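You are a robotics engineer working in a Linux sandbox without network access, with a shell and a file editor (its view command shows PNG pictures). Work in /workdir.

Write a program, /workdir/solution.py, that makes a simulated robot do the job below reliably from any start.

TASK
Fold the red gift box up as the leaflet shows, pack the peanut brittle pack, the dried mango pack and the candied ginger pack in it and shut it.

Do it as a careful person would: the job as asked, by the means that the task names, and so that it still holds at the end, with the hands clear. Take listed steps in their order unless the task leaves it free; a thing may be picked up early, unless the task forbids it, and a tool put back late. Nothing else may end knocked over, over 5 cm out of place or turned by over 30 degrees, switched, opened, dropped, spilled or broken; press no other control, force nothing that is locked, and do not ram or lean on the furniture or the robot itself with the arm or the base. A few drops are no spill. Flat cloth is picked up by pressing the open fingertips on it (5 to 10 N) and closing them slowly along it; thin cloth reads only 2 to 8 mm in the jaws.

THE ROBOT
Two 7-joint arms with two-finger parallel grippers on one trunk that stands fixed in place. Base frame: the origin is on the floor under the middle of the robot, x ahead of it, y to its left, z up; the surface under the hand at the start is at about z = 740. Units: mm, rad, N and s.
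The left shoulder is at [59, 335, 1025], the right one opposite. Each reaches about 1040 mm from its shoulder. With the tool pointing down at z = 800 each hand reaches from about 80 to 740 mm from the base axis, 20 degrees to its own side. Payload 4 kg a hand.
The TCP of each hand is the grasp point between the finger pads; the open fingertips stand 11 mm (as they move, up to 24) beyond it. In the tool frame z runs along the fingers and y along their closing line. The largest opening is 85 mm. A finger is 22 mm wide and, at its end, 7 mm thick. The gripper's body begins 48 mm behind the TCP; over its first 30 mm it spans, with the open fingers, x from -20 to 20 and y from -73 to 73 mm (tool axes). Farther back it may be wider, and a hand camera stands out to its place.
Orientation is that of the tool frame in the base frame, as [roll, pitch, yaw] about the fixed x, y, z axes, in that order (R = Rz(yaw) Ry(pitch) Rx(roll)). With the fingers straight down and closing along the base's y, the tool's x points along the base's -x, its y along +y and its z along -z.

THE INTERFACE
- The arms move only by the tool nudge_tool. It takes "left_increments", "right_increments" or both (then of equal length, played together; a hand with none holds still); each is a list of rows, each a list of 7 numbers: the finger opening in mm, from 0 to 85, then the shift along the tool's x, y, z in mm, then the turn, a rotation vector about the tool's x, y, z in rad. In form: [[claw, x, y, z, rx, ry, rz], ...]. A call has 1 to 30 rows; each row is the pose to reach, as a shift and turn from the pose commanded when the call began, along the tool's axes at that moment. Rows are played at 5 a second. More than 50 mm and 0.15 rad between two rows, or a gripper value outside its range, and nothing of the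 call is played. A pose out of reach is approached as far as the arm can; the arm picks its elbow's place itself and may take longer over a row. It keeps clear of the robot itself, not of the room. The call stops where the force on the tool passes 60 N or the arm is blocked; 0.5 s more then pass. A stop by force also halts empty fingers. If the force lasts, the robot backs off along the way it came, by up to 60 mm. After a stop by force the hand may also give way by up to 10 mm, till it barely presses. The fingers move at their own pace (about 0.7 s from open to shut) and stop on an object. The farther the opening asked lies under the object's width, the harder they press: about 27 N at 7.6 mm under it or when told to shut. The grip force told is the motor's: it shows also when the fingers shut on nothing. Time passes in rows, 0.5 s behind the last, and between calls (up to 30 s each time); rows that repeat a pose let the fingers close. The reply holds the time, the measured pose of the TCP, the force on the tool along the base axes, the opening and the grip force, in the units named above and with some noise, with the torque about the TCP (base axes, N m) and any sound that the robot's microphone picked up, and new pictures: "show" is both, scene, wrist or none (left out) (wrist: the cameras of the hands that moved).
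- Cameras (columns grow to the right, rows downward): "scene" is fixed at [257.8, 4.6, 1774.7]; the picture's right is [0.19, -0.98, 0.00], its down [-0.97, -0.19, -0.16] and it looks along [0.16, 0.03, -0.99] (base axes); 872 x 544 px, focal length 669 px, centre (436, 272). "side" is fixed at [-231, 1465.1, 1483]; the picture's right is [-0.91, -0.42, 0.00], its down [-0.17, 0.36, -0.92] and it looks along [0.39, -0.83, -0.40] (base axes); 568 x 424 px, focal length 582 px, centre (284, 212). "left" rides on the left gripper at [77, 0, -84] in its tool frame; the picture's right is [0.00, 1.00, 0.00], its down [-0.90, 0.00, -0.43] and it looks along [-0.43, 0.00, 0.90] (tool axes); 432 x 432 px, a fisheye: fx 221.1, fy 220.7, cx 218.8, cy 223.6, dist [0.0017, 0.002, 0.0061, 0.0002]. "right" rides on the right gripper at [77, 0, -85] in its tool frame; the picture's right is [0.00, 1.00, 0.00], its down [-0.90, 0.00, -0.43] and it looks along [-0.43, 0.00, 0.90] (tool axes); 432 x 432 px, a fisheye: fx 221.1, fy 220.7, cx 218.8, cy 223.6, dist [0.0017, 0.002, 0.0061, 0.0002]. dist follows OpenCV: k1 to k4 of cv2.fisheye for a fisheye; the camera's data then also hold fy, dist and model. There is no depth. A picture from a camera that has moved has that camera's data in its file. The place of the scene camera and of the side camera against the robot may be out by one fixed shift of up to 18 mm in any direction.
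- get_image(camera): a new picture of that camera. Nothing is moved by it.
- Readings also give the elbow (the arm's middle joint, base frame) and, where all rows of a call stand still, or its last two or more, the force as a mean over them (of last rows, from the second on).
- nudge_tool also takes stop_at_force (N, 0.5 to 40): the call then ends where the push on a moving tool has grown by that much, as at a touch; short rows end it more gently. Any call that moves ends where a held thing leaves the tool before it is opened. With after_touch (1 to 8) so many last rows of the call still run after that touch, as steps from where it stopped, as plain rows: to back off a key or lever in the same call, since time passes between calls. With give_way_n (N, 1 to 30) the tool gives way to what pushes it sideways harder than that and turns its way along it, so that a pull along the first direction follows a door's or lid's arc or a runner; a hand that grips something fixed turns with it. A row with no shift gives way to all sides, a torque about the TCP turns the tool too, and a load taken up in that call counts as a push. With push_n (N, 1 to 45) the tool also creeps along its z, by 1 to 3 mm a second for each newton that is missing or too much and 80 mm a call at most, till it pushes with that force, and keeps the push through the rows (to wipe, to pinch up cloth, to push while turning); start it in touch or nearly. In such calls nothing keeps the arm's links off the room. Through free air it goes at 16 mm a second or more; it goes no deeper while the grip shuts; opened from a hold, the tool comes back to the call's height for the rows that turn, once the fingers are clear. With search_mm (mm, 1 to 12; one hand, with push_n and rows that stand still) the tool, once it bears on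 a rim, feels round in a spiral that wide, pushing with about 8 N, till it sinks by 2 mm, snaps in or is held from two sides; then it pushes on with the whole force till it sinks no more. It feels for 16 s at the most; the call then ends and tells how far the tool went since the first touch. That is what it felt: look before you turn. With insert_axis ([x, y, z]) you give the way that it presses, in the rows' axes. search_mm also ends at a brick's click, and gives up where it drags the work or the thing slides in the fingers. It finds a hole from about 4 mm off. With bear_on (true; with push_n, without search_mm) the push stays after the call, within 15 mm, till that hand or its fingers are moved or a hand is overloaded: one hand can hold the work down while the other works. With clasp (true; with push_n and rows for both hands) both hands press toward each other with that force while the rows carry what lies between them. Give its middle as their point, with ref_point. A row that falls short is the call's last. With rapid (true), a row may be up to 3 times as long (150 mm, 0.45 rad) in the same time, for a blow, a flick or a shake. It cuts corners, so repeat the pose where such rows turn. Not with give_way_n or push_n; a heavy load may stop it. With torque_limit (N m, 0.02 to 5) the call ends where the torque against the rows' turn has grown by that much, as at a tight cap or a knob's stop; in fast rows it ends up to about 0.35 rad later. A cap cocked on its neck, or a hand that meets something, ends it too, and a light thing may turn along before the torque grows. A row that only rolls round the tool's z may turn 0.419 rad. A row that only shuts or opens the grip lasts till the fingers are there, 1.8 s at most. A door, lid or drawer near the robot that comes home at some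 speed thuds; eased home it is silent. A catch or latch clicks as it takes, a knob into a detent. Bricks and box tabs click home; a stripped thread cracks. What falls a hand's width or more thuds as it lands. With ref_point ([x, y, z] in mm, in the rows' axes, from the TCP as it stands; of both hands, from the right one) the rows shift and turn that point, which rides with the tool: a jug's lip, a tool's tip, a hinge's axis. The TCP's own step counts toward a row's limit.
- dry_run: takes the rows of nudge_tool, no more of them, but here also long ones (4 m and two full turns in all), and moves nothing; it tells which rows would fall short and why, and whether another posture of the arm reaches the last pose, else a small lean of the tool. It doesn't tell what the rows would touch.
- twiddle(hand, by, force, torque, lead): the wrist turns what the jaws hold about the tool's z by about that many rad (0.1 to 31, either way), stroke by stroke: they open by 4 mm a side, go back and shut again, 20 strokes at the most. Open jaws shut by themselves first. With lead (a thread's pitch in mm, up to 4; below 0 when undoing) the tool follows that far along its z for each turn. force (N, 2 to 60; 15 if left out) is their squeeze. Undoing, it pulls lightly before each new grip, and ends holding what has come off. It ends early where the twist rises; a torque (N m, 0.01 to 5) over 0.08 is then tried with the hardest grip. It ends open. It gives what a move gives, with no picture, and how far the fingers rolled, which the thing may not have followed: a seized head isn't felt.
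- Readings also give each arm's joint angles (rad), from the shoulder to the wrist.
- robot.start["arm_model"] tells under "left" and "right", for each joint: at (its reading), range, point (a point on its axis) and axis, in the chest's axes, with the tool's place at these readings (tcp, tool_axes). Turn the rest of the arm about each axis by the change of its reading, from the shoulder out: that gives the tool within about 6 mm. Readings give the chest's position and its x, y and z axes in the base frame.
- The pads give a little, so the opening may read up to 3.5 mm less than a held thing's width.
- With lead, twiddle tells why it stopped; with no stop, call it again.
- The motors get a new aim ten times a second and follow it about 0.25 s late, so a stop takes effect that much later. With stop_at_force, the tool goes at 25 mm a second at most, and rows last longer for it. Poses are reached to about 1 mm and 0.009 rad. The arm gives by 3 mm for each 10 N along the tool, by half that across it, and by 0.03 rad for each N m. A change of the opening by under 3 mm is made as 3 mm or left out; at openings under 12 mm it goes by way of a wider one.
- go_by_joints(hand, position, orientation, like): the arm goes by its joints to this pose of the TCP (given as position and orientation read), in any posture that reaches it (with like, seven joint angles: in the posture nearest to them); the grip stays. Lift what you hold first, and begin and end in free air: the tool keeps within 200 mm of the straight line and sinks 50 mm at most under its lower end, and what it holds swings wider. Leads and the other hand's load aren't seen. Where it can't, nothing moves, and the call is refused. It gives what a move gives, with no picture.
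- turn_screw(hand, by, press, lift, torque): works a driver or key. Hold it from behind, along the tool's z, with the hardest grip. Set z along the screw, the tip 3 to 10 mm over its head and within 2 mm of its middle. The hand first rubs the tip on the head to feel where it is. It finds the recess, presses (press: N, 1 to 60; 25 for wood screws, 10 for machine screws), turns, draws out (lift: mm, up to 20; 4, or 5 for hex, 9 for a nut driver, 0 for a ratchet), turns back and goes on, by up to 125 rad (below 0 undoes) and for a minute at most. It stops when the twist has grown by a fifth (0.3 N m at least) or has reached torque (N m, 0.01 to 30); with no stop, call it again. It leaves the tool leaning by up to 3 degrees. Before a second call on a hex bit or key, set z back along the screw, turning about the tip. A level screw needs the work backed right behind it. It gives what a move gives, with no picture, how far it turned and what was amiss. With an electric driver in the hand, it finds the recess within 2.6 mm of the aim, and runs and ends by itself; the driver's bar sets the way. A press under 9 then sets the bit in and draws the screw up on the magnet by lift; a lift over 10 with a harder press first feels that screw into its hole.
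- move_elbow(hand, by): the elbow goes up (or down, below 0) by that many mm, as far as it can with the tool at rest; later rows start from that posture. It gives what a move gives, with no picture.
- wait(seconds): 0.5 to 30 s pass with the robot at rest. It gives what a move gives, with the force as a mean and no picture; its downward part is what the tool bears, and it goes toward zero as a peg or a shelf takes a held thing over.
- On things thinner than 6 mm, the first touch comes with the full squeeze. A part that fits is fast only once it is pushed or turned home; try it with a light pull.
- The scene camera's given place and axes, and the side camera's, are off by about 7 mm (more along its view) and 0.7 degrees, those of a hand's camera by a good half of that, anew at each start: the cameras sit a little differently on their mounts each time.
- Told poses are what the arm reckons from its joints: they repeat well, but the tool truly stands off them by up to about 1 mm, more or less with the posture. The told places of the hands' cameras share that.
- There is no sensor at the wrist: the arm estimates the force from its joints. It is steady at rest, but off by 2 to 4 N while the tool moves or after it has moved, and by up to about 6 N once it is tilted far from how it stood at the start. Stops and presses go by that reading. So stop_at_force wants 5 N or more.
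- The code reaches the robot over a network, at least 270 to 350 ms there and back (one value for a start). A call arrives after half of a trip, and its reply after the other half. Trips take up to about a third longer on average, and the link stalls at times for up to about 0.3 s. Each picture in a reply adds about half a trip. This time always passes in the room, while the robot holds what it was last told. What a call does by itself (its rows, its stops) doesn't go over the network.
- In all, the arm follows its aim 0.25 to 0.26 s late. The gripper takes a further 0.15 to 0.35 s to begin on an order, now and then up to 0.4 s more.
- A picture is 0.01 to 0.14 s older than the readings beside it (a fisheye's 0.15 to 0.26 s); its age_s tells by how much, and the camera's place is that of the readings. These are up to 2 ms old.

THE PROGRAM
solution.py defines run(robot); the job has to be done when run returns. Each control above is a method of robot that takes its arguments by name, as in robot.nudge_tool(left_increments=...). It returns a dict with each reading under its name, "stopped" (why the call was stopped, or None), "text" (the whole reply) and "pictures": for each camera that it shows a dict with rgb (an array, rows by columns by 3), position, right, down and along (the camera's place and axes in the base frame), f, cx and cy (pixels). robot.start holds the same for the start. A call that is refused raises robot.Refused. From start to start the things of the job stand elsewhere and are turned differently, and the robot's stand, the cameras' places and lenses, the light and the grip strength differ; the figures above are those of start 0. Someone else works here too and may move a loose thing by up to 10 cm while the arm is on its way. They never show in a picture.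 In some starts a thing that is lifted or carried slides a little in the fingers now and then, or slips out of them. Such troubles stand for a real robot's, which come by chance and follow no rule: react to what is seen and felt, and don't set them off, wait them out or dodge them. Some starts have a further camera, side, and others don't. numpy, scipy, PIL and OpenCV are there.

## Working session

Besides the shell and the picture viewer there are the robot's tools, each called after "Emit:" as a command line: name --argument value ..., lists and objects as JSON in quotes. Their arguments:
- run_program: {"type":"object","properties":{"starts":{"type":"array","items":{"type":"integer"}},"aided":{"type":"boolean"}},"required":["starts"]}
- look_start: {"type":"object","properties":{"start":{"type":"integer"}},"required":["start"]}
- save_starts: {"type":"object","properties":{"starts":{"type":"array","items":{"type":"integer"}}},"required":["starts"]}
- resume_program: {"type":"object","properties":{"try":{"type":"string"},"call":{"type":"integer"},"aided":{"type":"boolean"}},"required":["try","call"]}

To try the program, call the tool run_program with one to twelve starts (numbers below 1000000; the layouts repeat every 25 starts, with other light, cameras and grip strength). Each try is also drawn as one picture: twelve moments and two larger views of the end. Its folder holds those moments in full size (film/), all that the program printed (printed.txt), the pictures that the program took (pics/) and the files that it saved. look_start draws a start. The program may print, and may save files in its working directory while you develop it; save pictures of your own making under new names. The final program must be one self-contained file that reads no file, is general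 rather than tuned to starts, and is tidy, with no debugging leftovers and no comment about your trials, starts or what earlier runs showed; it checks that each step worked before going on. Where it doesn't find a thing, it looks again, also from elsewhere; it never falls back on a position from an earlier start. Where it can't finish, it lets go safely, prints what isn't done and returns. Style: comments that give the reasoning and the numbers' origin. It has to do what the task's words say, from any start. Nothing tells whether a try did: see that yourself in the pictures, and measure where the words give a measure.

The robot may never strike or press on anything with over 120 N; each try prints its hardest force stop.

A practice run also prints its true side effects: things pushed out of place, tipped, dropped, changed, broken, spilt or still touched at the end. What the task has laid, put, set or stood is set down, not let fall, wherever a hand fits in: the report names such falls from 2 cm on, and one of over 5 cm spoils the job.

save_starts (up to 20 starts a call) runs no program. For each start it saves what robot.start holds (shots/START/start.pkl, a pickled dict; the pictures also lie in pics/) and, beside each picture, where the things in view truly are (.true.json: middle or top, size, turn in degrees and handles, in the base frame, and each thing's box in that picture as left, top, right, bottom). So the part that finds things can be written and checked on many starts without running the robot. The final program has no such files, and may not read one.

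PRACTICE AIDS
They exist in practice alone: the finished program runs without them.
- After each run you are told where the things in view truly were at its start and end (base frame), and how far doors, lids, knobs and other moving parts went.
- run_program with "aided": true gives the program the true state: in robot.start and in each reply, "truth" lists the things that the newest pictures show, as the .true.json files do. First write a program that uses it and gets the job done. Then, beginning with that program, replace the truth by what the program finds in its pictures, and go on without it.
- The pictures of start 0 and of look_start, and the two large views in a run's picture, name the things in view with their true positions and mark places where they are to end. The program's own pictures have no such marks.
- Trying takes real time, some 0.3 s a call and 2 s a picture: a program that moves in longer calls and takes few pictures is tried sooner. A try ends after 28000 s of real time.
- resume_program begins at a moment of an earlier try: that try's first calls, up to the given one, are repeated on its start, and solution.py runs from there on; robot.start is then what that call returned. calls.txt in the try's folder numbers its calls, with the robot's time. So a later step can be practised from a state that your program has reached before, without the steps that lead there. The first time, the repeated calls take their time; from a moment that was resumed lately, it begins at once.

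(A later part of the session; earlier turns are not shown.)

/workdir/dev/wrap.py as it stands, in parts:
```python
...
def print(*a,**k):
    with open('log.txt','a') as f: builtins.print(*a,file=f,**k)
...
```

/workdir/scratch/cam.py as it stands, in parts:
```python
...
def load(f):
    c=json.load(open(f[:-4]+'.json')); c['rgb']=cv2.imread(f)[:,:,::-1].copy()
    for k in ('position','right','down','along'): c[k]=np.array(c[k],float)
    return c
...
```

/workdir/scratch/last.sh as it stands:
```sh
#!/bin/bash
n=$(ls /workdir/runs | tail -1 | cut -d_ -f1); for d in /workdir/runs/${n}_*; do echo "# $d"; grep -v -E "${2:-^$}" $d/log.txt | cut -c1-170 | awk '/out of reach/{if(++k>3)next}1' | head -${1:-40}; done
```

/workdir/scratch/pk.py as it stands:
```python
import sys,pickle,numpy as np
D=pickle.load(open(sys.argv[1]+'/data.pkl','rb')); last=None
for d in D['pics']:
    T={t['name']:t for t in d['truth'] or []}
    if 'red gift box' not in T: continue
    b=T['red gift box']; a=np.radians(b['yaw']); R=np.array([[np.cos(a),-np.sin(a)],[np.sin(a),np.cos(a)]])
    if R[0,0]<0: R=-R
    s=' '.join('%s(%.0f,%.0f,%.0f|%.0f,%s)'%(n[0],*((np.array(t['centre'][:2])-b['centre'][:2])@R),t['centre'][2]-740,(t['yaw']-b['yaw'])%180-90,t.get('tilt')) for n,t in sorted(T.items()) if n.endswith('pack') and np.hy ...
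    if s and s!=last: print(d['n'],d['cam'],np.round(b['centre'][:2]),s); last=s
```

Emit:
run_program --starts '[0,2,21,22,13,20]' --aided true

```text
start 0: the program ran to its end; ended at 795 s after 406 calls; force stops 0; side effects: none; picture: runs/036_start0/film.png
truly, at the start (base frame, mm): red gift box middle [404.0, 297.0, 741.0], turned -175.0 degrees; peanut brittle pack middle [481.0, -138.0, 758.0], turned 163.0 degrees; red gift box inside top [404.0, 295.0, 743.0], turned -175.0 degrees; dried mango pack middle [459.0, -213.0, 758.0], turned 163.0 degrees; candied ginger pack middle [436.0, -288.0, 758.0], turned 163.0 degrees; red gift box left back ear middle [527.0, 209.0, 741.0], turned to 0.0 degrees (shut 90.0, open 0.0); red gift box left side middle [519.0, 306.0, 741.0], turned to 0.0 degrees (shut 90.0, open 0.0); sweets board middle [459.0, -213.0, 744.0], turned 163.0 degrees; red gift box back wall middle [412.0, 199.0, 741.0], turned to -0.0 degrees (shut 90.0, open 0.0); red gift box left lid wing middle [524.0, 112.0, 741.0], turned to 0.0 degrees (shut 90.0, open 0.0); gift box leaflet middle [726.0, 165.0, 873.0], turned -91.0 degrees; red gift box lid middle [419.0, 106.0, 741.0], turned to -0.0 degrees (shut 90.0, open 0.0); red gift box left front ear middle [511.0, 406.0, 741.0], turned to -0.0 degrees (shut 90.0, open 0.0); red gift box front wall middle [396.0, 395.0, 741.0], turned to -0.0 degrees (shut 90.0, open 0.0); red gift box lid flap middle [426.0, 18.0, 741.0], turned to 0.0 degrees (shut 90.0, open 0.0); red gift box right back ear middle [297.0, 191.0, 741.0], turned to 0.0 degrees (shut 90.0, open 0.0)
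truly, at the end (base frame, mm): red gift box middle [425.0, 297.0, 741.0], turned -178.0 degrees; peanut brittle pack middle [481.0, 294.0, 753.0], turned 91.0 degrees; red gift box inside top [425.0, 295.0, 743.0], turned -178.0 degrees; dried mango pack middle [438.0, 294.0, 753.0], turned 91.0 degrees; candied ginger pack middle [372.0, 291.0, 753.0], turned 93.0 degrees; red gift box right front ear middle [360.0, 366.0, 766.0], turned to 89.6 degrees (shut 90.0, open 0.0); red gift box wall top middle [422.0, 368.0, 790.0], turned to 89.0 degrees (shut 90.0, open 0.0); red gift box front wall middle [422.0, 371.0, 766.0], turned to 89.4 degrees (shut 90.0, open 0.0); red gift box inner wall middle [423.0, 364.0, 766.0], turned to 90.1 degrees (shut 90.0, open 0.0); red gift box lid flap middle [423.0, 360.0, 763.0], turned to 86.3 degrees (shut 90.0, open 0.0); red gift box right back ear middle [362.0, 224.0, 766.0], turned to 89.5 degrees (shut 90.0, open 0.0); red gift box back wall middle [427.0, 222.0, 766.0], turned to 89.0 degrees (shut 90.0, open 0.0); red gift box left front ear middle [485.0, 370.0, 766.0], turned to 89.6 degrees (shut 90.0, open 0.0); red gift box left back ear middle [492.0, 228.0, 766.0], turned to 89.5 degrees (shut 90.0, open 0.0); red gift box right side middle [333.0, 294.0, 766.0], turned to 89.6 degrees (shut 90.0, open 0.0); red gift box right lid wing middle [339.0, 291.0, 768.0], turned to 94.1 degrees (shut 90.0, open 0.0)
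truly, parts that move: red gift box left back ear turns from 90 (shut) to 0 (open) degrees: 0 at the start, -75.3 to 147.7 on the way, 89.5 at the end; red gift box left side turns from 90 (shut) to 0 (open) degrees: 0 at the start, 0 to 159.8 on the way, 89.1 at the end; red gift box back wall turns from 90 (shut) to 0 (open) degrees: -0 at the start, -1.8 to 90.6 on the way, 89 at the end; red gift box left lid wing turns from 90 (shut) to 0 (open) degrees: 0 at the start, 0 to 164.2 on the way, 93.6 at the end; red gift box lid turns from 90 (shut) to 0 (open) degrees: -0 at the start, -2 to 93.7 on the way, 93.7 at the end; red gift box left front ear turns from 90 (shut) to 0 (open) degrees: -0 at the start, -75.3 to 147.7 on the way, 89.6 at the end; red gift box front wall turns from 90 (shut) to 0 (open) degrees: -0 at the start, -0.1 to 90.6 on the way, 89.4 at the end; red gift box lid flap turns from 90 (shut) to 0 (open) degrees: 0 at the start, -4.3 to 140.5 on the way, 86.3 at the end

start 2: the program ran to its end; ended at 879 s after 429 calls; force stops 0; side effects: none; picture: runs/036_start2/film.png
truly, at the start (base frame, mm): red gift box middle [337.0, 224.0, 741.0], turned 4.0 degrees; peanut brittle pack middle [291.0, -127.0, 758.0], turned -113.0 degrees; red gift box inside top [337.0, 226.0, 743.0], turned 4.0 degrees; dried mango pack middle [363.0, -157.0, 758.0], turned -113.0 degrees; candied ginger pack middle [435.0, -187.0, 758.0], turned -113.0 degrees; gift box leaflet middle [674.0, 181.0, 873.0], turned -109.0 degrees; red gift box right side middle [453.0, 232.0, 741.0], turned to 0.0 degrees (shut 90.0, open 0.0); sweets board middle [363.0, -157.0, 744.0], turned -113.0 degrees; red gift box right back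 ear middle [446.0, 329.0, 741.0], turned to 0.0 degrees (shut 90.0, open 0.0); yellow t-shirt middle [691.0, -267.0, 772.0], its own corners (two of the hem, then the upper outer ends) [[589.0, -294.0, 742.0], [678.0, -309.0, 741.0], [764.0, -339.0, 743.0], [653.0, -174.0, 741.0]], the middle of its top edge [787.0, -233.0, 749.0], 23% lying open; red gift box right front ear middle [459.0, 132.0, 741.0], turned to -0.0 degrees (shut 90.0, open 0.0); red gift box back wall middle [331.0, 322.0, 741.0], turned to -0.0 degrees (shut 90.0, open 0.0); red gift box front wall middle [344.0, 126.0, 741.0], turned to -0.0 degrees (shut 90.0, open 0.0); red gift box right lid wing middle [429.0, 425.0, 741.0], turned to 0.0 degrees (shut 90.0, open 0.0); red gift box wall top middle [346.0, 98.0, 741.0], turned to -0.0 degrees (shut 90.0, open 0.0); red gift box inner wall middle [347.0, 72.0, 741.0], turned to 0.0 degrees (shut 90.0, open 0.0)
truly, at the end (base frame, mm): red gift box middle [390.0, 237.0, 741.0], turned -11.0 degrees; peanut brittle pack middle [449.0, 227.0, 753.0], turned -101.0 degrees; red gift box inside top [391.0, 238.0, 743.0], turned -11.0 degrees; dried mango pack middle [407.0, 234.0, 753.0], turned -101.0 degrees; candied ginger pack middle [340.0, 250.0, 753.0], turned -101.0 degrees; red gift box left lid wing middle [342.0, 436.0, 790.0], turned to 92.4 degrees (shut 90.0, open 0.0); red gift box lid flap middle [440.0, 488.0, 808.0], turned to 70.5 degrees (shut 90.0, open 0.0); red gift box wall top middle [377.0, 167.0, 789.0], turned to 92.6 degrees (shut 90.0, open 0.0); red gift box lid middle [427.0, 420.0, 771.0], turned to -1.2 degrees (shut 90.0, open 0.0); red gift box left front ear middle [315.0, 179.0, 766.0], turned to 89.6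 degrees (shut 90.0, open 0.0); red gift box front wall middle [376.0, 164.0, 766.0], turned to 89.4 degrees (shut 90.0, open 0.0); red gift box right lid wing middle [511.0, 402.0, 790.0], turned to 93.0 degrees (shut 90.0, open 0.0); red gift box left back ear middle [341.0, 322.0, 766.0], turned to 82.3 degrees (shut 90.0, open 0.0); red gift box inner wall middle [377.0, 171.0, 766.0], turned to 86.6 degrees (shut 90.0, open 0.0); red gift box back wall middle [409.0, 332.0, 748.0], turned to 15.5 degrees (shut 90.0, open 0.0); red gift box right front ear middle [438.0, 155.0, 766.0], turned to 89.6 degrees (shut 90.0, open 0.0)
truly, parts that move: red gift box right side turns from 90 (shut) to 0 (open) degrees: 0 at the start, 0 to 160 on the way, 89.7 at the end; red gift box right back ear turns from 90 (shut) to 0 (open) degrees: 0 at the start, -75.8 to 148.7 on the way, 84.3 at the end; red gift box right front ear turns from 90 (shut) to 0 (open) degrees: -0 at the start, -75.9 to 148.2 on the way, 89.6 at the end; red gift box back wall turns from 90 (shut) to 0 (open) degrees: -0 at the start, -0.7 to 82.4 on the way, 15.5 at the end; red gift box front wall turns from 90 (shut) to 0 (open) degrees: -0 at the start, -0.1 to 90.6 on the way, 89.4 at the end; red gift box right lid wing turns from 90 (shut) to 0 (open) degrees: 0 at the start, 0 to 163 on the way, 93 at the end; red gift box wall top turns from 90 (shut) to 0 (open) degrees: -0 at the start, -0.8 to 94.6 on the way, 92.6 at the end; red gift box inner wall turns from 90 (shut) to 0 (open) degrees: 0 at the start, 0 to 124.4 on the way, 86.6 at the end

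start 21: the program ran to its end; ended at 867 s after 450 calls; force stops 0; side effects: none; picture: runs/036_start21/film.png
truly, at the start (base frame, mm): red gift box middle [612.0, 246.0, 741.0], turned 178.0 degrees; peanut brittle pack middle [570.0, -182.0, 758.0], turned -175.0 degrees; red gift box inside top [612.0, 245.0, 743.0], turned 178.0 degrees; dried mango pack middle [576.0, -259.0, 758.0], turned -175.0 degrees; candied ginger pack middle [582.0, -337.0, 758.0], turned -175.0 degrees; red gift box right back ear middle [494.0, 152.0, 741.0], turned to 0.0 degrees (shut 90.0, open 0.0); red gift box right lid wing middle [501.0, 55.0, 741.0], turned to 0.0 degrees (shut 90.0, open 0.0); red gift box back wall middle [609.0, 148.0, 741.0], turned to -0.0 degrees (shut 90.0, open 0.0); sweets board middle [576.0, -259.0, 744.0], turned -175.0 degrees; red gift box lid middle [606.0, 55.0, 741.0], turned to -0.0 degrees (shut 90.0, open 0.0); red gift box right side middle [497.0, 250.0, 741.0], turned to 0.0 degrees (shut 90.0, open 0.0); red gift box lid flap middle [604.0, -33.0, 741.0], turned to 0.0 degrees (shut 90.0, open 0.0); red gift box left back ear middle [725.0, 145.0, 741.0], turned to 0.0 degrees (shut 90.0, open 0.0); red gift box left lid wing middle [712.0, 49.0, 741.0], turned to 0.0 degrees (shut 90.0, open 0.0); red gift box right front ear middle [500.0, 350.0, 741.0], turned to -0.0 degrees (shut 90.0, open 0.0); red gift box front wall middle [615.0, 345.0, 741.0], turned to -0.0 degrees (shut 90.0, open 0.0)
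truly, at the end (base frame, mm): red gift box middle [566.0, 259.0, 741.0], turned -177.0 degrees; peanut brittle pack middle [579.0, 257.0, 753.0], turned -88.0 degrees; red gift box inside top [566.0, 257.0, 743.0], turned -177.0 degrees; dried mango pack middle [514.0, 252.0, 753.0], turned -85.0 degrees; candied ginger pack middle [624.0, 255.0, 753.0], turned -87.0 degrees; red gift box right lid wing middle [489.0, 73.0, 798.0], turned to 95.3 degrees (shut 90.0, open 0.0); red gift box lid flap middle [577.0, -2.0, 818.0], turned to 37.1 degrees (shut 90.0, open 0.0); red gift box lid middle [574.0, 74.0, 780.0], turned to -1.4 degrees (shut 90.0, open 0.0); red gift box wall top middle [563.0, 330.0, 790.0], turned to 89.4 degrees (shut 90.0, open 0.0); red gift box right front ear middle [500.0, 327.0, 766.0], turned to 89.6 degrees (shut 90.0, open 0.0); red gift box front wall middle [563.0, 333.0, 766.0], turned to 89.4 degrees (shut 90.0, open 0.0); red gift box right back ear middle [504.0, 182.0, 766.0], turned to 82.3 degrees (shut 90.0, open 0.0); red gift box inner wall middle [563.0, 326.0, 766.0], turned to 89.8 degrees (shut 90.0, open 0.0); red gift box left lid wing middle [658.0, 81.0, 798.0], turned to 100.0 degrees (shut 90.0, open 0.0); red gift box back wall middle [570.0, 162.0, 750.0], turned to 20.0 degrees (shut 90.0, open 0.0); red gift box left front ear middle [625.0, 332.0, 766.0], turned to 89.6 degrees (shut 90.0, open 0.0)
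truly, parts that move: red gift box right back ear turns from 90 (shut) to 0 (open) degrees: 0 at the start, -75.4 to 148.4 on the way, 82.3 at the end; red gift box right lid wing turns from 90 (shut) to 0 (open) degrees: 0 at the start, 0 to 167.1 on the way, 95.3 at the end; red gift box back wall turns from 90 (shut) to 0 (open) degrees: -0 at the start, -1.7 to 83.1 on the way, 20 at the end; red gift box lid turns from 90 (shut) to 0 (open) degrees: -0 at the start, -1.6 to 1.6 on the way, -1.4 at the end; red gift box right side turns from 90 (shut) to 0 (open) degrees: 0 at the start, 0 to 159.9 on the way, 89.1 at the end; red gift box lid flap turns from 90 (shut) to 0 (open) degrees: 0 at the start, -3.7 to 140.5 on the way, 37.1 at the end; red gift box left back ear turns from 90 (shut) to 0 (open) degrees: 0 at the start, -72.7 to 147.5 on the way, 82 at the end; red gift box left lid wing turns from 90 (shut) to 0 (open) degrees: 0 at the start, 0 to 169 on the way, 100 at the end

start 22: the program ran to its end; ended at 777 s after 419 calls; force stops 0; side effects: none; picture: runs/036_start22/film.png
truly, at the start (base frame, mm): red gift box middle [378.0, 314.0, 741.0], turned -147.0 degrees; peanut brittle pack middle [461.0, -219.0, 758.0], turned 42.0 degrees; red gift box inside top [379.0, 312.0, 743.0], turned -147.0 degrees; dried mango pack middle [409.0, -161.0, 758.0], turned 42.0 degrees; candied ginger pack middle [357.0, -103.0, 758.0], turned 42.0 degrees; sweets board middle [409.0, -161.0, 744.0], turned 42.0 degrees; red gift box back wall middle [432.0, 231.0, 741.0], turned to -0.0 degrees (shut 90.0, open 0.0); red gift box left back ear middle [528.0, 295.0, 741.0], turned to 0.0 degrees (shut 90.0, open 0.0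); yellow t-shirt middle [691.0, -267.0, 772.0], its own corners (two of the hem, then the upper outer ends) [[589.0, -294.0, 742.0], [678.0, -308.0, 741.0], [764.0, -339.0, 743.0], [653.0, -173.0, 741.0]], the middle of its top edge [787.0, -233.0, 749.0], 23% lying open; red gift box left side middle [475.0, 377.0, 741.0], turned to 0.0 degrees (shut 90.0, open 0.0); red gift box lid middle [482.0, 153.0, 741.0], turned to -0.0 degrees (shut 90.0, open 0.0); red gift box left lid wing middle [572.0, 208.0, 741.0], turned to 0.0 degrees (shut 90.0, open 0.0); red gift box right back ear middle [335.0, 169.0, 741.0], turned to 0.0 degrees (shut 90.0, open 0.0); gift box leaflet middle [709.0, 141.0, 873.0], turned -96.0 degrees; red gift box lid flap middle [531.0, 79.0, 741.0], turned to 0.0 degrees (shut 90.0, open 0.0); red gift box front wall middle [325.0, 396.0, 741.0], turned to -0.0 degrees (shut 90.0, open 0.0)
truly, at the end (base frame, mm): red gift box middle [403.0, 319.0, 741.0], turned -169.0 degrees; peanut brittle pack middle [459.0, 322.0, 753.0], turned 99.0 degrees; red gift box inside top [403.0, 317.0, 743.0], turned -169.0 degrees; dried mango pack middle [418.0, 315.0, 753.0], turned 99.0 degrees; candied ginger pack middle [351.0, 304.0, 753.0], turned 102.0 degrees; red gift box right front ear middle [328.0, 377.0, 766.0], turned to 89.6 degrees (shut 90.0, open 0.0); red gift box wall top middle [390.0, 389.0, 790.0], turned to 89.1 degrees (shut 90.0, open 0.0); red gift box front wall middle [389.0, 392.0, 766.0], turned to 89.4 degrees (shut 90.0, open 0.0); red gift box inner wall middle [390.0, 385.0, 766.0], turned to 90.0 degrees (shut 90.0, open 0.0); red gift box lid flap middle [391.0, 381.0, 765.0], turned to 85.3 degrees (shut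 90.0, open 0.0); red gift box right back ear middle [352.0, 237.0, 766.0], turned to 89.4 degrees (shut 90.0, open 0.0); red gift box back wall middle [417.0, 245.0, 766.0], turned to 87.5 degrees (shut 90.0, open 0.0); red gift box left front ear middle [451.0, 400.0, 766.0], turned to 89.6 degrees (shut 90.0, open 0.0); red gift box right side middle [313.0, 302.0, 766.0], turned to 89.6 degrees (shut 90.0, open 0.0); red gift box left back ear middle [479.0, 261.0, 766.0], turned to 89.4 degrees (shut 90.0, open 0.0); red gift box right lid wing middle [318.0, 298.0, 769.0], turned to 90.2 degrees (shut 90.0, open 0.0)
truly, parts that move: red gift box back wall turns from 90 (shut) to 0 (open) degrees: -0 at the start, -1.7 to 90.5 on the way, 87.5 at the end; red gift box left back ear turns from 90 (shut) to 0 (open) degrees: 0 at the start, -76.5 to 147.5 on the way, 89.4 at the end; red gift box left side turns from 90 (shut) to 0 (open) degrees: 0 at the start, 0 to 160.2 on the way, 89.1 at the end; red gift box lid turns from 90 (shut) to 0 (open) degrees: -0 at the start, -1.4 to 94.4 on the way, 94.4 at the end; red gift box left lid wing turns from 90 (shut) to 0 (open) degrees: 0 at the start, 0 to 164 on the way, 93.4 at the end; red gift box right back ear turns from 90 (shut) to 0 (open) degrees: 0 at the start, -75.8 to 149 on the way, 89.4 at the end; red gift box lid flap turns from 90 (shut) to 0 (open) degrees: 0 at the start, -4.2 to 141.6 on the way, 85.3 at the end; red gift box front wall turns from 90 (shut) to 0 (open) degrees: -0 at the start, -0.1 to 90.6 on the way, 89.4 at the end

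start 13: the program ran to its end; ended at 665 s after 338 calls; force stops 0; side effects: none; picture: runs/036_start13/film.png
truly, at the start (base frame, mm): red gift box middle [432.0, 92.0, 741.0], turned 8.0 degrees; peanut brittle pack middle [531.0, -330.0, 758.0], turned -162.0 degrees; red gift box inside top [431.0, 94.0, 743.0], turned 8.0 degrees; dried mango pack middle [555.0, -404.0, 758.0], turned -162.0 degrees; candied ginger pack middle [578.0, -479.0, 758.0], turned -162.0 degrees; gift box leaflet middle [759.0, -13.0, 873.0], turned -109.0 degrees; red gift box right front ear middle [560.0, 9.0, 741.0], turned to -0.0 degrees (shut 90.0, open 0.0); sweets board middle [555.0, -404.0, 744.0], turned -162.0 degrees; red gift box right side middle [546.0, 108.0, 741.0], turned to 0.0 degrees (shut 90.0, open 0.0); red gift box front wall middle [446.0, -5.0, 741.0], turned to -0.0 degrees (shut 90.0, open 0.0); red gift box wall top middle [449.0, -32.0, 741.0], turned to -0.0 degrees (shut 90.0, open 0.0); red gift box inner wall middle [453.0, -59.0, 741.0], turned to 0.0 degrees (shut 90.0, open 0.0); red gift box right back ear middle [532.0, 205.0, 741.0], turned to 0.0 degrees (shut 90.0, open 0.0); red gift box back wall middle [418.0, 189.0, 741.0], turned to -0.0 degrees (shut 90.0, open 0.0); red gift box left front ear middle [331.0, -23.0, 741.0], turned to -0.0 degrees (shut 90.0, open 0.0); red gift box left side middle [317.0, 76.0, 741.0], turned to 0.0 degrees (shut 90.0, open 0.0)
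truly, at the end (base frame, mm): red gift box middle [464.0, 64.0, 741.0], turned -11.0 degrees; peanut brittle pack middle [520.0, 52.0, 753.0], turned -101.0 degrees; red gift box inside top [464.0, 65.0, 743.0], turned -11.0 degrees; dried mango pack middle [478.0, 56.0, 753.0], turned -100.0 degrees; candied ginger pack middle [413.0, 71.0, 753.0], turned -101.0 degrees; red gift box wall top middle [450.0, -6.0, 790.0], turned to 90.0 degrees (shut 90.0, open 0.0); red gift box lid flap middle [514.0, 315.0, 808.0], turned to 69.8 degrees (shut 90.0, open 0.0); red gift box front wall middle [450.0, -9.0, 766.0], turned to 89.4 degrees (shut 90.0, open 0.0); red gift box inner wall middle [451.0, -2.0, 766.0], turned to 89.1 degrees (shut 90.0, open 0.0); red gift box left front ear middle [389.0, 7.0, 766.0], turned to 89.6 degrees (shut 90.0, open 0.0); red gift box right front ear middle [512.0, -18.0, 766.0], turned to 89.6 degrees (shut 90.0, open 0.0); red gift box lid middle [501.0, 248.0, 771.0], turned to -1.4 degrees (shut 90.0, open 0.0); red gift box left lid wing middle [417.0, 263.0, 790.0], turned to 95.7 degrees (shut 90.0, open 0.0); red gift box left side middle [374.0, 82.0, 766.0], turned to 89.2 degrees (shut 90.0, open 0.0); red gift box right lid wing middle [584.0, 229.0, 790.0], turned to 94.9 degrees (shut 90.0, open 0.0); red gift box right side middle [554.0, 46.0, 766.0], turned to 89.2 degrees (shut 90.0, open 0.0)
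truly, parts that move: red gift box right front ear turns from 90 (shut) to 0 (open) degrees: -0 at the start, -73.5 to 147.1 on the way, 89.6 at the end; red gift box right side turns from 90 (shut) to 0 (open) degrees: 0 at the start, 0 to 159.3 on the way, 89.2 at the end; red gift box front wall turns from 90 (shut) to 0 (open) degrees: -0 at the start, -0.1 to 90.6 on the way, 89.4 at the end; red gift box wall top turns from 90 (shut) to 0 (open) degrees: -0 at the start, -0 to 92.1 on the way, 90 at the end; red gift box inner wall turns from 90 (shut) to 0 (open) degrees: 0 at the start, 0 to 123.6 on the way, 89.1 at the end; red gift box right back ear turns from 90 (shut) to 0 (open) degrees: 0 at the start, -73.5 to 146.8 on the way, 81.7 at the end; red gift box back wall turns from 90 (shut) to 0 (open) degrees: -0 at the start, -0.4 to 82.2 on the way, 15.6 at the end; red gift box left front ear turns from 90 (shut) to 0 (open) degrees: -0 at the start, -75.9 to 149 on the way, 89.6 at the end

start 20: the program ran to its end; ended at 761 s after 393 calls; force stops 0; side effects: none; picture: runs/036_start20/film.png
truly, at the start (base frame, mm): red gift box middle [345.0, 207.0, 741.0], turned 171.0 degrees; peanut brittle pack middle [400.0, -228.0, 758.0], turned 83.0 degrees; red gift box inside top [344.0, 205.0, 743.0], turned 171.0 degrees; dried mango pack middle [322.0, -219.0, 758.0], turned 83.0 degrees; candied ginger pack middle [245.0, -210.0, 758.0], turned 83.0 degrees; red gift box left side middle [459.0, 188.0, 741.0], turned to 0.0 degrees (shut 90.0, open 0.0); sweets board middle [322.0, -219.0, 744.0], turned 83.0 degrees; red gift box left back ear middle [443.0, 92.0, 741.0], turned to 0.0 degrees (shut 90.0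, open 0.0); red gift box back wall middle [329.0, 110.0, 741.0], turned to -0.0 degrees (shut 90.0, open 0.0); red gift box left front ear middle [475.0, 287.0, 741.0], turned to -0.0 degrees (shut 90.0, open 0.0); yellow t-shirt middle [691.0, -367.0, 772.0], its own corners (two of the hem, then the upper outer ends) [[589.0, -394.0, 742.0], [678.0, -408.0, 741.0], [764.0, -439.0, 743.0], [653.0, -273.0, 741.0]], the middle of its top edge [787.0, -333.0, 749.0], 23% lying open; red gift box front wall middle [360.0, 304.0, 741.0], turned to -0.0 degrees (shut 90.0, open 0.0); red gift box left lid wing middle [417.0, -2.0, 741.0], turned to 0.0 degrees (shut 90.0, open 0.0); red gift box wall top middle [365.0, 331.0, 741.0], turned to -0.0 degrees (shut 90.0, open 0.0); red gift box lid flap middle [299.0, -69.0, 741.0], turned to 0.0 degrees (shut 90.0, open 0.0); red gift box lid middle [314.0, 18.0, 741.0], turned to -0.0 degrees (shut 90.0, open 0.0)
truly, at the end (base frame, mm): red gift box middle [389.0, 194.0, 741.0], turned 171.0 degrees; peanut brittle pack middle [446.0, 181.0, 753.0], turned 81.0 degrees; red gift box inside top [388.0, 192.0, 743.0], turned 171.0 degrees; dried mango pack middle [404.0, 186.0, 753.0], turned 81.0 degrees; candied ginger pack middle [337.0, 198.0, 753.0], turned 80.0 degrees; red gift box right front ear middle [337.0, 273.0, 766.0], turned to 89.6 degrees (shut 90.0, open 0.0); red gift box wall top middle [399.0, 264.0, 790.0], turned to 88.0 degrees (shut 90.0, open 0.0); red gift box front wall middle [400.0, 267.0, 766.0], turned to 89.4 degrees (shut 90.0, open 0.0); red gift box inner wall middle [399.0, 260.0, 766.0], turned to 91.1 degrees (shut 90.0, open 0.0); red gift box lid flap middle [398.0, 256.0,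 763.0], turned to 85.4 degrees (shut 90.0, open 0.0); red gift box right back ear middle [314.0, 133.0, 766.0], turned to 89.5 degrees (shut 90.0, open 0.0); red gift box back wall middle [377.0, 120.0, 766.0], turned to 88.3 degrees (shut 90.0, open 0.0); red gift box left front ear middle [461.0, 255.0, 766.0], turned to 89.6 degrees (shut 90.0, open 0.0); red gift box left back ear middle [442.0, 114.0, 766.0], turned to 89.5 degrees (shut 90.0, open 0.0); red gift box right side middle [298.0, 207.0, 766.0], turned to 89.6 degrees (shut 90.0, open 0.0); red gift box right lid wing middle [303.0, 202.0, 768.0], turned to 94.4 degrees (shut 90.0, open 0.0)
truly, parts that move: red gift box left side turns from 90 (shut) to 0 (open) degrees: 0 at the start, 0 to 160.1 on the way, 89.6 at the end; red gift box left back ear turns from 90 (shut) to 0 (open) degrees: 0 at the start, -76.2 to 147.1 on the way, 89.5 at the end; red gift box back wall turns from 90 (shut) to 0 (open) degrees: -0 at the start, -1.7 to 90.6 on the way, 88.3 at the end; red gift box left front ear turns from 90 (shut) to 0 (open) degrees: -0 at the start, -76.3 to 150 on the way, 89.6 at the end; red gift box front wall turns from 90 (shut) to 0 (open) degrees: -0 at the start, -0.1 to 90.6 on the way, 89.4 at the end; red gift box left lid wing turns from 90 (shut) to 0 (open) degrees: 0 at the start, 0 to 164.2 on the way, 93.6 at the end; red gift box wall top turns from 90 (shut) to 0 (open) degrees: -0 at the start, -0 to 95 on the way, 88 at the end; red gift box lid flap turns from 90 (shut) to 0 (open) degrees: 0 at the start, -4.2 to 139.9 on the way, 85.4 at the end
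```

```bash
cd /workdir; scratch/last.sh 45 '^ c[0-9]+ t[0-9]+ cost0.0[0-4] mv[0-9] |^  \. (pinched|pulled|lifted|refolded|tight|pressed|tucked|entered)|heard'
```

```text
# /workdir/runs/036_start0
box [404.2 296.8   4.4] 1 board [ 450.1 -210.   766.2] e [-0.2  0.2  0.1] slack -9
 slide [404.2 296.8   4.4] [20.   0.  -1.4] slack -9
  . eased 16.5 c159 e [ 0.4  1.8 -0.7] tilt 4 ('F', [-5, -5, 30], [0, 7, 30]) wt=70 iw=105
  . eased 16.1 c171 e [ 0.6  0.8 -2.6] tilt 5 ('F', [-6, -5, 31], [1, 7, 30]) wt=91 iw=90 Ns=89 Fs=89
 c177 t347 cost0.01 mv15 e0.5,0.2,0.0 fw=89/89 wt=82/89 iw=97/90 Ffe=90/90 Nfe=90/90
placed [] [(array([  24., -511.,   28.]), np.float64(0.86)), (array([  -1., -585.,   30.]), np.float64(0.83)), (array([  49., -436.,   26.]), np.float64(0.81))]
  STOP c256 stopped in row 5 (right hand): the held thing left the tool; the commanded pose 
packing: stopped in row 5 (right hand): the held thing left the tool; the commanded pose is now the measured one
placed [] [(array([  24., -510.,   28.]), np.float64(0.86)), (array([  55., -357.,   18.]), np.float64(0.82)), (array([  -0., -584.,   30.]), np.float64(0.82))]
  STOP c274 stopped in row 4 (right hand): the held thing left the tool; the commanded pose 
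packing: stopped in row 4 (right hand): the held thing left the tool; the commanded pose is now the measured one
placed [] [(array([  25., -510.,   28.]), np.float64(0.86)), (array([  54., -355.,   18.]), np.float64(0.83)), (array([   0., -584.,   30.]), np.float64(0.82))]
slid 0.49 [ 0.6 -0.2  1.2] [3.8 0.4]
placed [49.2] [(array([  24., -510.,   28.]), np.float64(0.86)), (array([   0., -583.,   33.]), np.float64(0.8))]
slid 0.69 [0. 0. 0.] [-0.  0.]
placed [-12.2  49.1] [(array([  -1., -584.,   29.]), np.float64(0.84))]
slid 0.74 [0.2 0.1 0.1] [-9.6 -0.2]
placed [-52.9  13.5  55.9] []
  TEXT c369 right hand out of reach, approached as far as the arm can: row 14 (row 14: joint 6 at its end (1 is at the shoulder); short by 10.
  . lid 66 c385 e [-0.3  1. ] tilt 0 ('F', [1, 2, -1], [-1, 1, -1]) ('F', [-1, -1, 3], [0, -1, 1]) L=70 fl=65 bw=90
  . lowered c391 e [0.7 0.9] tilt 0 ('F', [2, 4, -2], [0, 3, -1]) ('F', [-2, -5, 10], [1, -3, 6]) L=79 bw=90
  . home c397 e [0.2 0.8 0.3] tilt 0 ('F', [0, 1, -1], [-1, 1, 0]) ('F', [-2, -4, 12], [0, 0, 8]) L=92 fl=88
DONE
end c406 t794
# /workdir/runs/036_start13
box [431.   93.4   8.3] -1 board [ 555.8 -402.9  768.3] e [0.3 1.3 0.2] slack -46
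 slide [431.   93.4   8.3] [ 32. -50. -23.] slack -46
 c24 t49 cost0.01 mv32 e0.3,1.2,0.5 
  STOP c146 stopped in row 30 (right hand): the held thing left the tool; the commanded pose
  . eased 14.8 c160 e [ 2.7  1.4 -0.5] tilt 0 ('F', [-2, -3, 32], [0, 1, 12]) wt=92 iw=88 Fs=89
 c227 t448 cost0.01 mv12 e-1.2,0.4,0.7 Fwg=95
placed [] [(array([161., 428.,  29.]), np.float64(0.83)), (array([125., 358.,  28.]), np.float64(0.79)), (array([195., 497.,  32.]), np.float64(0.72))]
slid 0.67 [ 0. -0.  0.] [-5. -0.]
placed [46.9] [(array([159., 428.,  27.]), np.float64(0.83)), (array([192., 498.,  33.]), np.float64(0.73))]
slid 0.72 [0.6 0.5 0.9] [-0.2 -0.4]
placed [-12.5  47.7] [(array([189., 498.,  32.]), np.float64(0.73))]
slid 0.66 [0.4 0.6 0.8] [ 8.7 -0.1]
 c296 t581 cost0.02 mv26 e-1.3,-0.0,0.6 
  STOP c298 stopped in row 2 (right hand): the force on the tool changed by as much as was a
setting a pack down: stopped in row 2 (right hand): the force on the tool changed by as much as was asked; the commanded pose now lies on the row's line, as far along as 
placed [-50.5  16.5  59.3] []
  TEXT c329 the left forearm leant on something, up to 34 N
  STOP c329 stopped in row 18 (left hand): the arm was blocked; the commanded pose is now th
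shutting the lid: stopped in row 18 (left hand): the arm was blocked; the commanded pose is now the measured one
  TEXT c330 the left forearm leant on something, up to 48 N
  STOP c330 stopped in row 3 (left hand): the arm was blocked; the commanded pose is now the
shutting the lid: stopped in row 3 (left hand): the arm was blocked; the commanded pose is now the measured one
  TEXT c331 the left forearm leant on something, up to 17 N
  STOP c331 stopped in row 5 (left hand): the arm was blocked; the commanded pose is now the
shutting the lid: stopped in row 5 (left hand): the arm was blocked; the commanded pose is now the measured one
  TEXT c332 the left forearm leant on something, up to 40 N
  STOP c332 stopped in row 4 (left hand): the arm was blocked; the commanded pose is now the
shutting the lid: stopped in row 4 (left hand): the arm was blocked; the commanded pose is now the measured one
  TEXT c333 the left forearm leant on something, up to 21 N
  STOP c333 stopped in row 5 (left hand): the arm was blocked (forearm on something outside)
shutting the lid: stopped in row 5 (left hand): the arm was blocked (forearm on something outside); the commanded pose is now the measured one
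  TEXT c334 the left forearm leant on something, up to 39 N
  STOP c334 stopped in row 3 (left hand): the arm was blocked; the commanded pose is now the
shutting the lid: stopped in row 3 (left hand): the arm was blocked; the commanded pose is now the measured one
  TEXT c335 the left forearm leant on something, up to 24 N
  STOP c335 stopped in row 5 (left hand): the arm was blocked; the commanded pose is now the
shutting the lid: stopped in row 5 (left hand): the arm was blocked; the commanded pose is now the measured one
  TEXT c336 the left forearm leant on something, up to 30 N
  STOP c336 stopped in row 4 (left hand): the arm was blocked; the commanded pose is now the
shutting the lid: stopped in row 4 (left hand): the arm was blocked; the commanded pose is now the measured one
  TEXT c337 the left forearm leant on something, up to 35 N
  STOP c337 stopped in row 5 (left hand): the arm was blocked; the commanded pose is now the
shutting the lid: stopped in row 5 (left hand): the arm was blocked; the commanded pose is now the measured one
  TEXT c338 the left forearm leant on something, up to 50 N
  STOP c338 stopped in row 4 (left hand): the arm was blocked; the commanded pose is now the
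# /workdir/runs/036_start2
box [337.  224.1   3.7] -1 board [ 363.8 -155.9  769. ] e [ 0.3  0.1 -0.1] slack -104
 slide [337.  224.1   3.7] [ 48.   20.  -19.1] slack -104
 c24 t55 cost0.02 mv32 e1.1,0.4,-0.1 
 c33 t67 cost0.05 mv3 e0.2,-2.5,-0.2 
folding the near side: the edge slid off the pad
folding the near side: the edge slid off the pad
  STOP c184 stopped in row 30 (right hand): the held thing left the tool; the commanded pose
  . eased 15.6 c198 e [ 0.9  1.4 -0.2] tilt 0 ('F', [2, 1, 27], [1, 1, 6]) wt=70 iw=104
  . eased 14.4 c210 e [ 0.8  0.9 -0. ] tilt 0 ('F', [0, -2, 34], [0, 1, 7]) wt=95 iw=86
  STOP c244 stopped in row 2 (right hand): the arm was blocked (hand on something outside); 
folding the near wing: stopped in row 2 (right hand): the arm was blocked (hand on something outside); the commanded pose is now the measured one
 c269 t526 cost0.02 mv13 e-1.2,-1.7,0.6 Nwg=96/92
placed [] [(array([ 54., 390.,  26.]), np.float64(0.83)), (array([-22., 375.,  30.]), np.float64(0.8)), (array([132., 408.,  22.]), np.float64(0.76))]
slid 0.67 [ 0.7  1.4 -1.7] [2.9 1.1]
placed [46.2] [(array([ 48., 391.,  26.]), np.float64(0.85)), (array([126., 407.,  24.]), np.float64(0.76))]
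slid 0.72 [ 0.2  0.9 -0.5] [-0.8  0.6]
placed [-13.4  46.1] [(array([125., 408.,  24.]), np.float64(0.77))]
packing: the pack is not where it was seen
placed [17.1 59.8] [(array([129., 407.,  23.]), np.float64(0.77))]
slid 0.84 [0.6 0.3 1.2] [-9.   1.4]
placed [-51.3  17.   59.6] []
  TEXT c405 the left forearm leant on something, up to 84 N
  STOP c405 stopped in row 18 (left hand): the arm was blocked; the commanded pose is now th
shutting the lid: stopped in row 18 (left hand): the arm was blocked; the commanded pose is now the measured one
  TEXT c410 the left forearm leant on something, up to 26 N
  STOP c410 stopped in row 18 (left hand): the arm was blocked; the commanded pose is now th
shutting the lid: stopped in row 18 (left hand): the arm was blocked; the commanded pose is now the measured one
  TEXT c415 the left forearm leant on something, up to 53 N
  STOP c415 stopped in row 18 (left hand): the arm was blocked; the commanded pose is now th
shutting the lid: stopped in row 18 (left hand): the arm was blocked; the commanded pose is now the measured one
  TEXT c420 the left forearm leant on something, up to 49 N
  STOP c420 stopped in row 18 (left hand): the arm was blocked; the commanded pose is now th
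shutting the lid: stopped in row 18 (left hand): the arm was blocked; the commanded pose is now the measured one
  TEXT c425 the left forearm leant on something, up to 33 N
  STOP c425 stopped in row 18 (left hand): the arm was blocked; the commanded pose is now th
shutting the lid: stopped in row 18 (left hand): the arm was blocked; the commanded pose is now the measured one
  TEXT c426 the left forearm leant on something, up to 27 N
  TEXT c427 the left forearm leant on something, up to 7 N
FAILED Failed('shutting the lid')
end c429 t878
# /workdir/runs/036_start20
box [345.4 205.2  -9.3] 1 board [ 323.1 -219.1  769.6] e [-1.1  1.3  0.3] slack -36
 slide [345.4 205.2  -9.3] [ 48.  -10.    0.1] slack -36
  . eased 14.8 c158 e [16.8 -7.6 13.6] tilt 0 ('F', [1, 3, 2], [1, 0, 0]) 
  . eased 16.4 c170 e [-1.9  1.6 -1.1] tilt 4 ('F', [-2, -5, 38], [1, 6, 29]) wt=70 iw=108 Fs=88
  . eased 15.1 c182 e [-1.2  2.  -1.5] tilt 3 ('F', [-3, -9, 39], [1, 5, 31]) wt=95 iw=86 Ns=90 bw=-2
 c188 t356 cost0.00 mv10 e-1.0,1.5,0.1 fw=88/89 wt=83/93 iw=97/86 Ffe=90/90 Nfe=89/90
 c218 t411 cost0.05 mv6 e2.7,4.1,-1.1 
 c230 t441 cost0.01 mv10 e-2.5,0.2,0.7 Nwg=96/94
placed [] [(array([ -78., -424.,   27.]), np.float64(0.9)), (array([   0., -420.,   27.]), np.float64(0.88)), (array([ -72., -421.,   41.]), np.float64(0.83))]
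packing: the pack is not where it was seen
placed [] [(array([ -77., -424.,   28.]), np.float64(0.9)), (array([   0., -420.,   27.]), np.float64(0.88)), (array([  79., -417.,   25.]), np.float64(0.78))]
slid 0.68 [ 1.6  1.6 -1.4] [4.9 2.1]
placed [48.3] [(array([ -79., -423.,   27.]), np.float64(0.89)), (array([  -0., -420.,   27.]), np.float64(0.87))]
slid 0.74 [ 0.7  1.2 -1.4] [-0.1  0.6]
placed [-13.2  48.3] [(array([ -78., -424.,   27.]), np.float64(0.9))]
slid 0.82 [1.2 0.7 0.5] [-7.2 -0.8]
placed [-52.9  15.4  58. ] []
  . lid 66 c372 e [-1.5  0. ] tilt 0 ('F', [1, 2, 0], [0, 0, 0]) ('F', [1, 1, 2], [0, 0, 0]) fl=70 L=72 bw=90 Fbe=90
  . lowered c378 e [-0.4 -0.8] tilt 0 ('F', [1, 6, -3], [1, 2, -1]) ('F', [2, -7, 14], [1, -2, 5]) L=79 bw=90
  . home c384 e [-0.5 -1.   0.5] tilt 0 ('F', [0, -1, 1], [0, 0, -1]) ('F', [-1, -1, 13], [1, 2, 8]) L=92 fl=88
DONE
end c393 t760
# /workdir/runs/036_start21
box [612.7 246.4  -2. ] 1 board [ 575.3 -259.1  768.6] e [-0.2 -0.4  0.1] slack -71
 slide [612.7 246.4  -2. ] [-56.  -40.   -4.1] slack -71
 c24 t52 cost0.01 mv16 e-0.1,-0.8,0.3 
  . eased 17.1 c160 e [ 1.5  1.5 -0.8] tilt 2 ('F', [-7, -4, 31], [1, 6, 29]) wt=78 iw=91 fw=89 bw=-2
  . eased 16.5 c172 e [ 2.5  2.1 -1. ] tilt 4 ('F', [-7, -6, 32], [1, 7, 30]) wt=91 iw=89 Ns=89 Fs=89
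  TEXT c220 right hand out of reach, approached as far as the arm can: row 13 (row 13: joint 4 at its end (1 is at the shoulder); short by 12.
  TEXT c241 right hand out of reach, approached as far as the arm can: row 13 (row 13: joint 4 at its end (1 is at the shoulder); short by 12.
placed [] [(array([  63., -469.,   29.]), np.float64(0.85)), (array([  49., -392.,   27.]), np.float64(0.83)), (array([  78., -544.,   40.]), np.float64(0.75))]
slid 0.63 [ 0.3  0.1 -0.4] [-1.9  0.5]
 c276 t537 cost0.02 mv64 e-1.1,-0.7,0.2 
  STOP c278 stopped in row 2 (right hand): the force on the tool changed by as much as was a
setting a pack down: stopped in row 2 (right hand): the force on the tool changed by as much as was asked; the commanded pose now lies on the row's line, as far along as 
placed [45.6] [(array([  -0., -513.,   28.]), np.float64(0.85)), (array([  -4., -434.,   27.]), np.float64(0.83))]
slid 0.67 [0.1 0.2 0.2] [1.9 0.5]
placed [-14.5  45.8] [(array([  -0., -513.,   28.]), np.float64(0.85))]
slid 0.75 [0.1 0.3 0.7] [ 8.5 -0.1]
placed [-53.8  14.8  57.7] []
  TEXT c350 right hand out of reach, approached as far as the arm can: row 11 (row 11: joint 4, 6 at its end (1 is at the shoulder); short by 
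FAILED Failed('raising the back wall')
end c450 t866
# /workdir/runs/036_start22
box [378.3 312.5  33.4] 1 board [ 411.5 -161.2  769. ] e [ 0.8  1.3 -0.3] slack -77
 slide [378.3 312.5  33.4] [ 20.   10.  -27.4] slack -77
 c18 t44 cost0.06 mv2 e1.2,2.6,-0.5 
 c24 t54 cost0.01 mv122 e-0.7,0.6,-0.3 
 slide [399.4 322.9  22.1] [  0.    0.  -16.1] slack -45
 c33 t66 cost0.01 mv108 e-0.5,0.5,-0.4 
 slide [400.2 321.9  16.4] [  0.    0.  -10.4] slack -22
 c42 t79 cost0.01 mv77 e-0.3,0.5,-0.4 
 slide [400.  320.5  14.3] [ 0.   0.  -8.3] slack -11
 c71 t135 cost0.02 mv65 e-0.2,0.5,-0.6 
 slide [400.4 320.4  13. ] [ 0.  0. -7.] slack -6
 c80 t149 cost0.01 mv49 e-0.3,0.5,-0.3 
  STOP c181 stopped in row 30 (left hand): the held thing left the tool; the commanded pose 
  STOP c182 stopped in row 6 (left hand): the held thing left the tool; the commanded pose i
  . eased 16.0 c196 e [ 0.4  3.  -0.7] tilt 1 ('F', [-7, -5, 33], [2, 6, 27]) wt=76 iw=94 fw=89
  . eased 15.6 c208 e [13.8 -7.  10.7] tilt 0 ('F', [-2, 4, 5], [-1, 4, 1]) wt=63 iw=115 fw=90
  . eased 16.4 c220 e [ 0.9  1.7 -1. ] tilt 4 ('F', [-7, -5, 33], [1, 7, 28]) wt=91 iw=89 Ns=89 Fs=89 bw=-2
 c250 t451 cost0.12 mv11 e5.6,2.9,-1.1 
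 c256 t457 cost0.10 mv3 e4.6,2.5,-0.7 
  TEXT c269 right hand out of reach, approached as far as the arm can: row 13 (row 13: joint 4 at its end (1 is at the shoulder); short by 14.
 c271 t493 cost0.13 mv4 e0.6,1.5,0.5 
placed [] [(array([-118., -410.,   29.]), np.float64(0.88)), (array([ -77., -476.,   29.]), np.float64(0.87)), (array([ -36., -542.,   31.]), np.float64(0.78))]
slid 0.66 [ 0.5  0.2 -0.4] [0.4 1.8]
placed [48.2] [(array([-119., -410.,   29.]), np.float64(0.88)), (array([ -77., -476.,   29.]), np.float64(0.86))]
slid 0.73 [0.1 0.2 0.4] [1.6 0.5]
placed [-13.7  48.4] [(array([-118., -410.,   29.]), np.float64(0.9))]
slid 0.81 [0.  0.3 0.4] [ 9.2 -0.1]
placed [-54.9  13.7  56.2] []
  TEXT c382 right hand out of reach, approached as far as the arm can: row 14 (row 14: joint 6 at its end (1 is at the shoulder); short by 10.
  . lid 66 c398 e [0.1 0.6] tilt 0 ('F', [0, 1, -1], [0, 1, -1]) ('F', [0, -2, 6], [-1, -1, -1]) fl=64 L=72 bw=90
  . lowered c404 e [0.1 0.6] tilt 0 ('F', [0, 2, 0], [0, 2, -1]) ('F', [-2, -3, 11], [0, -1, 4]) L=84
  . home c410 e [ 0.7  0.5 -0.2] tilt 0 ('F', [0, 2, -1], [0, 1, -1]) ('F', [-4, -3, 14], [-3, 1, 8]) bw=90
DONE
end c419 t776
```

```bash
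cd /workdir; python3 - <<'E'
import cv2,glob,numpy as np
ims=[cv2.resize(cv2.imread(sorted(glob.glob(f'runs/036_start{s}/film/*'))[-1]),(700,436)) for s in (2,13)]
cv2.imwrite('scratch/m.png',np.hstack(ims))
E
python3 scratch/pk.py runs/036_start20 | cut -c1-120; grep -h press runs/036_start2/dbg.txt | cut -c1-70 | head -24; grep -v "^  \.\|^ c" runs/036_start2/log.txt | sed -n 3,8p | cut -c1-200; python3 - <<'E'
import pickle
for s in (0,2,13,20,21,22): print(s,pickle.load(open(f'/workdir/runs/036_start{s}/ck_fold_sides.pkl','rb'))['table']['left_end'],end='; ')
E
```

```text
281 left [388. 198.] p(50,-7,70|0,5)
289 left [388. 198.] p(50,-6,13|-1,0)
304 left [388. 198.] d(-11,-6,67|0,0) p(50,-6,13|-1,0)
305 right [388. 198.] d(-11,-6,66|-1,0) p(50,-6,13|-1,0)
312 left [388. 198.] d(-11,-6,13|0,0) p(50,-6,13|-1,0)
325 right [388. 198.] d(17,-5,13|0,0) p(59,-5,13|0,0)
331 left [388. 198.] c(-50,-6,71|-1,10) d(17,-5,13|0,0) p(59,-5,13|0,0)
339 left [388. 198.] c(-51,-3,13|-1,0) d(17,-5,13|0,0) p(59,-5,13|0,0)
353 left [388. 197.] c(-52,-3,14|-1,1) d(16,-6,14|0,1) p(58,-5,14|0,1)
357 left [388. 197.] c(-52,-4,13|-1,0) d(16,-6,13|0,0) p(58,-5,13|0,0)
363 left [388. 197.] c(-52,-3,13|-1,0) d(16,-6,13|0,0) p(58,-5,13|0,0)
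371 left [388. 195.] c(-51,-4,13|-1,0) d(17,-5,13|0,0) p(59,-5,13|0,0)
377 left [389. 194.] c(-52,-3,13|-1,0) d(16,-5,13|0,0) p(58,-4,13|0,0)
383 left [389. 194.] c(-52,-4,13|-1,0) d(16,-6,13|0,0) p(58,-5,13|0,0)
389 left [389. 194.] c(-52,-4,13|-1,0) d(16,-6,13|0,0) p(58,-4,13|0,0)
press 13 depth 27 [-4.4 -4.5 31.5] [-0.3 -5.2 22.6]
press 26 depth 15 [-6.3 -2.  31.8] [ 0.2  2.8 12.6]
press 25 depth 16 [-3.9 -3.3 34.5] [ 0.3  2.8 13. ]
press 25 depth 16 [-4.6 -3.6 34.4] [-0.6  2.6 13. ]
press 13 depth 28 [-4.3 -7.4 34.2] [ 0.  -4.9 24. ]
press 26 depth 15 [-3.8 -3.4 33.7] [-0.1  2.3 12.4]
press 27 depth 15 [-3.4 -2.4 33.2] [-0.   2.6 12.1]
press 28 depth 14 [-3.4 -2.1 33.4] [-1.1  2.7 11.8]
press 55 depth 6 [ 3.1 -0.6 32.5] [0.7 1.2 6.7]
press 49 depth 9 [ 1.3  2.1 40.2] [0.2 0.4 7.9]
press 10 depth 31 [-5.5 -6.1 27.9] [ 0.4 -6.2 27.4]
press 8 depth 33 [-6.1 -7.9 27.8] [ 0.9 -6.4 28.4]
press 10 depth 31 [-0.8 -6.  25.7] [ 0.5 -6.4 27. ]
press 9 depth 32 [-1.2 -7.  28.4] [ 0.4 -7.1 27.7]
press 9 depth 10 [-2.2 -2.9 12.7] [ 0.7 -1.8  7.6]
folding the near side: the edge slid off the pad
folding the near side: the edge slid off the pad
  STOP c184 stopped in row 30 (right hand): the held thing left the tool; the commanded pose
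  TEXT c204 heard: click, click
  STOP c244 stopped in row 2 (right hand): the arm was blocked (hand on something outside); 
folding the near wing: stopped in row 2 (right hand): the arm was blocked (hand on something outside); the commanded pose is now the measured one
0 788.0; 2 785.0; 13 591.5; 20 689.0; 21 740.0; 22 788.0; 
```

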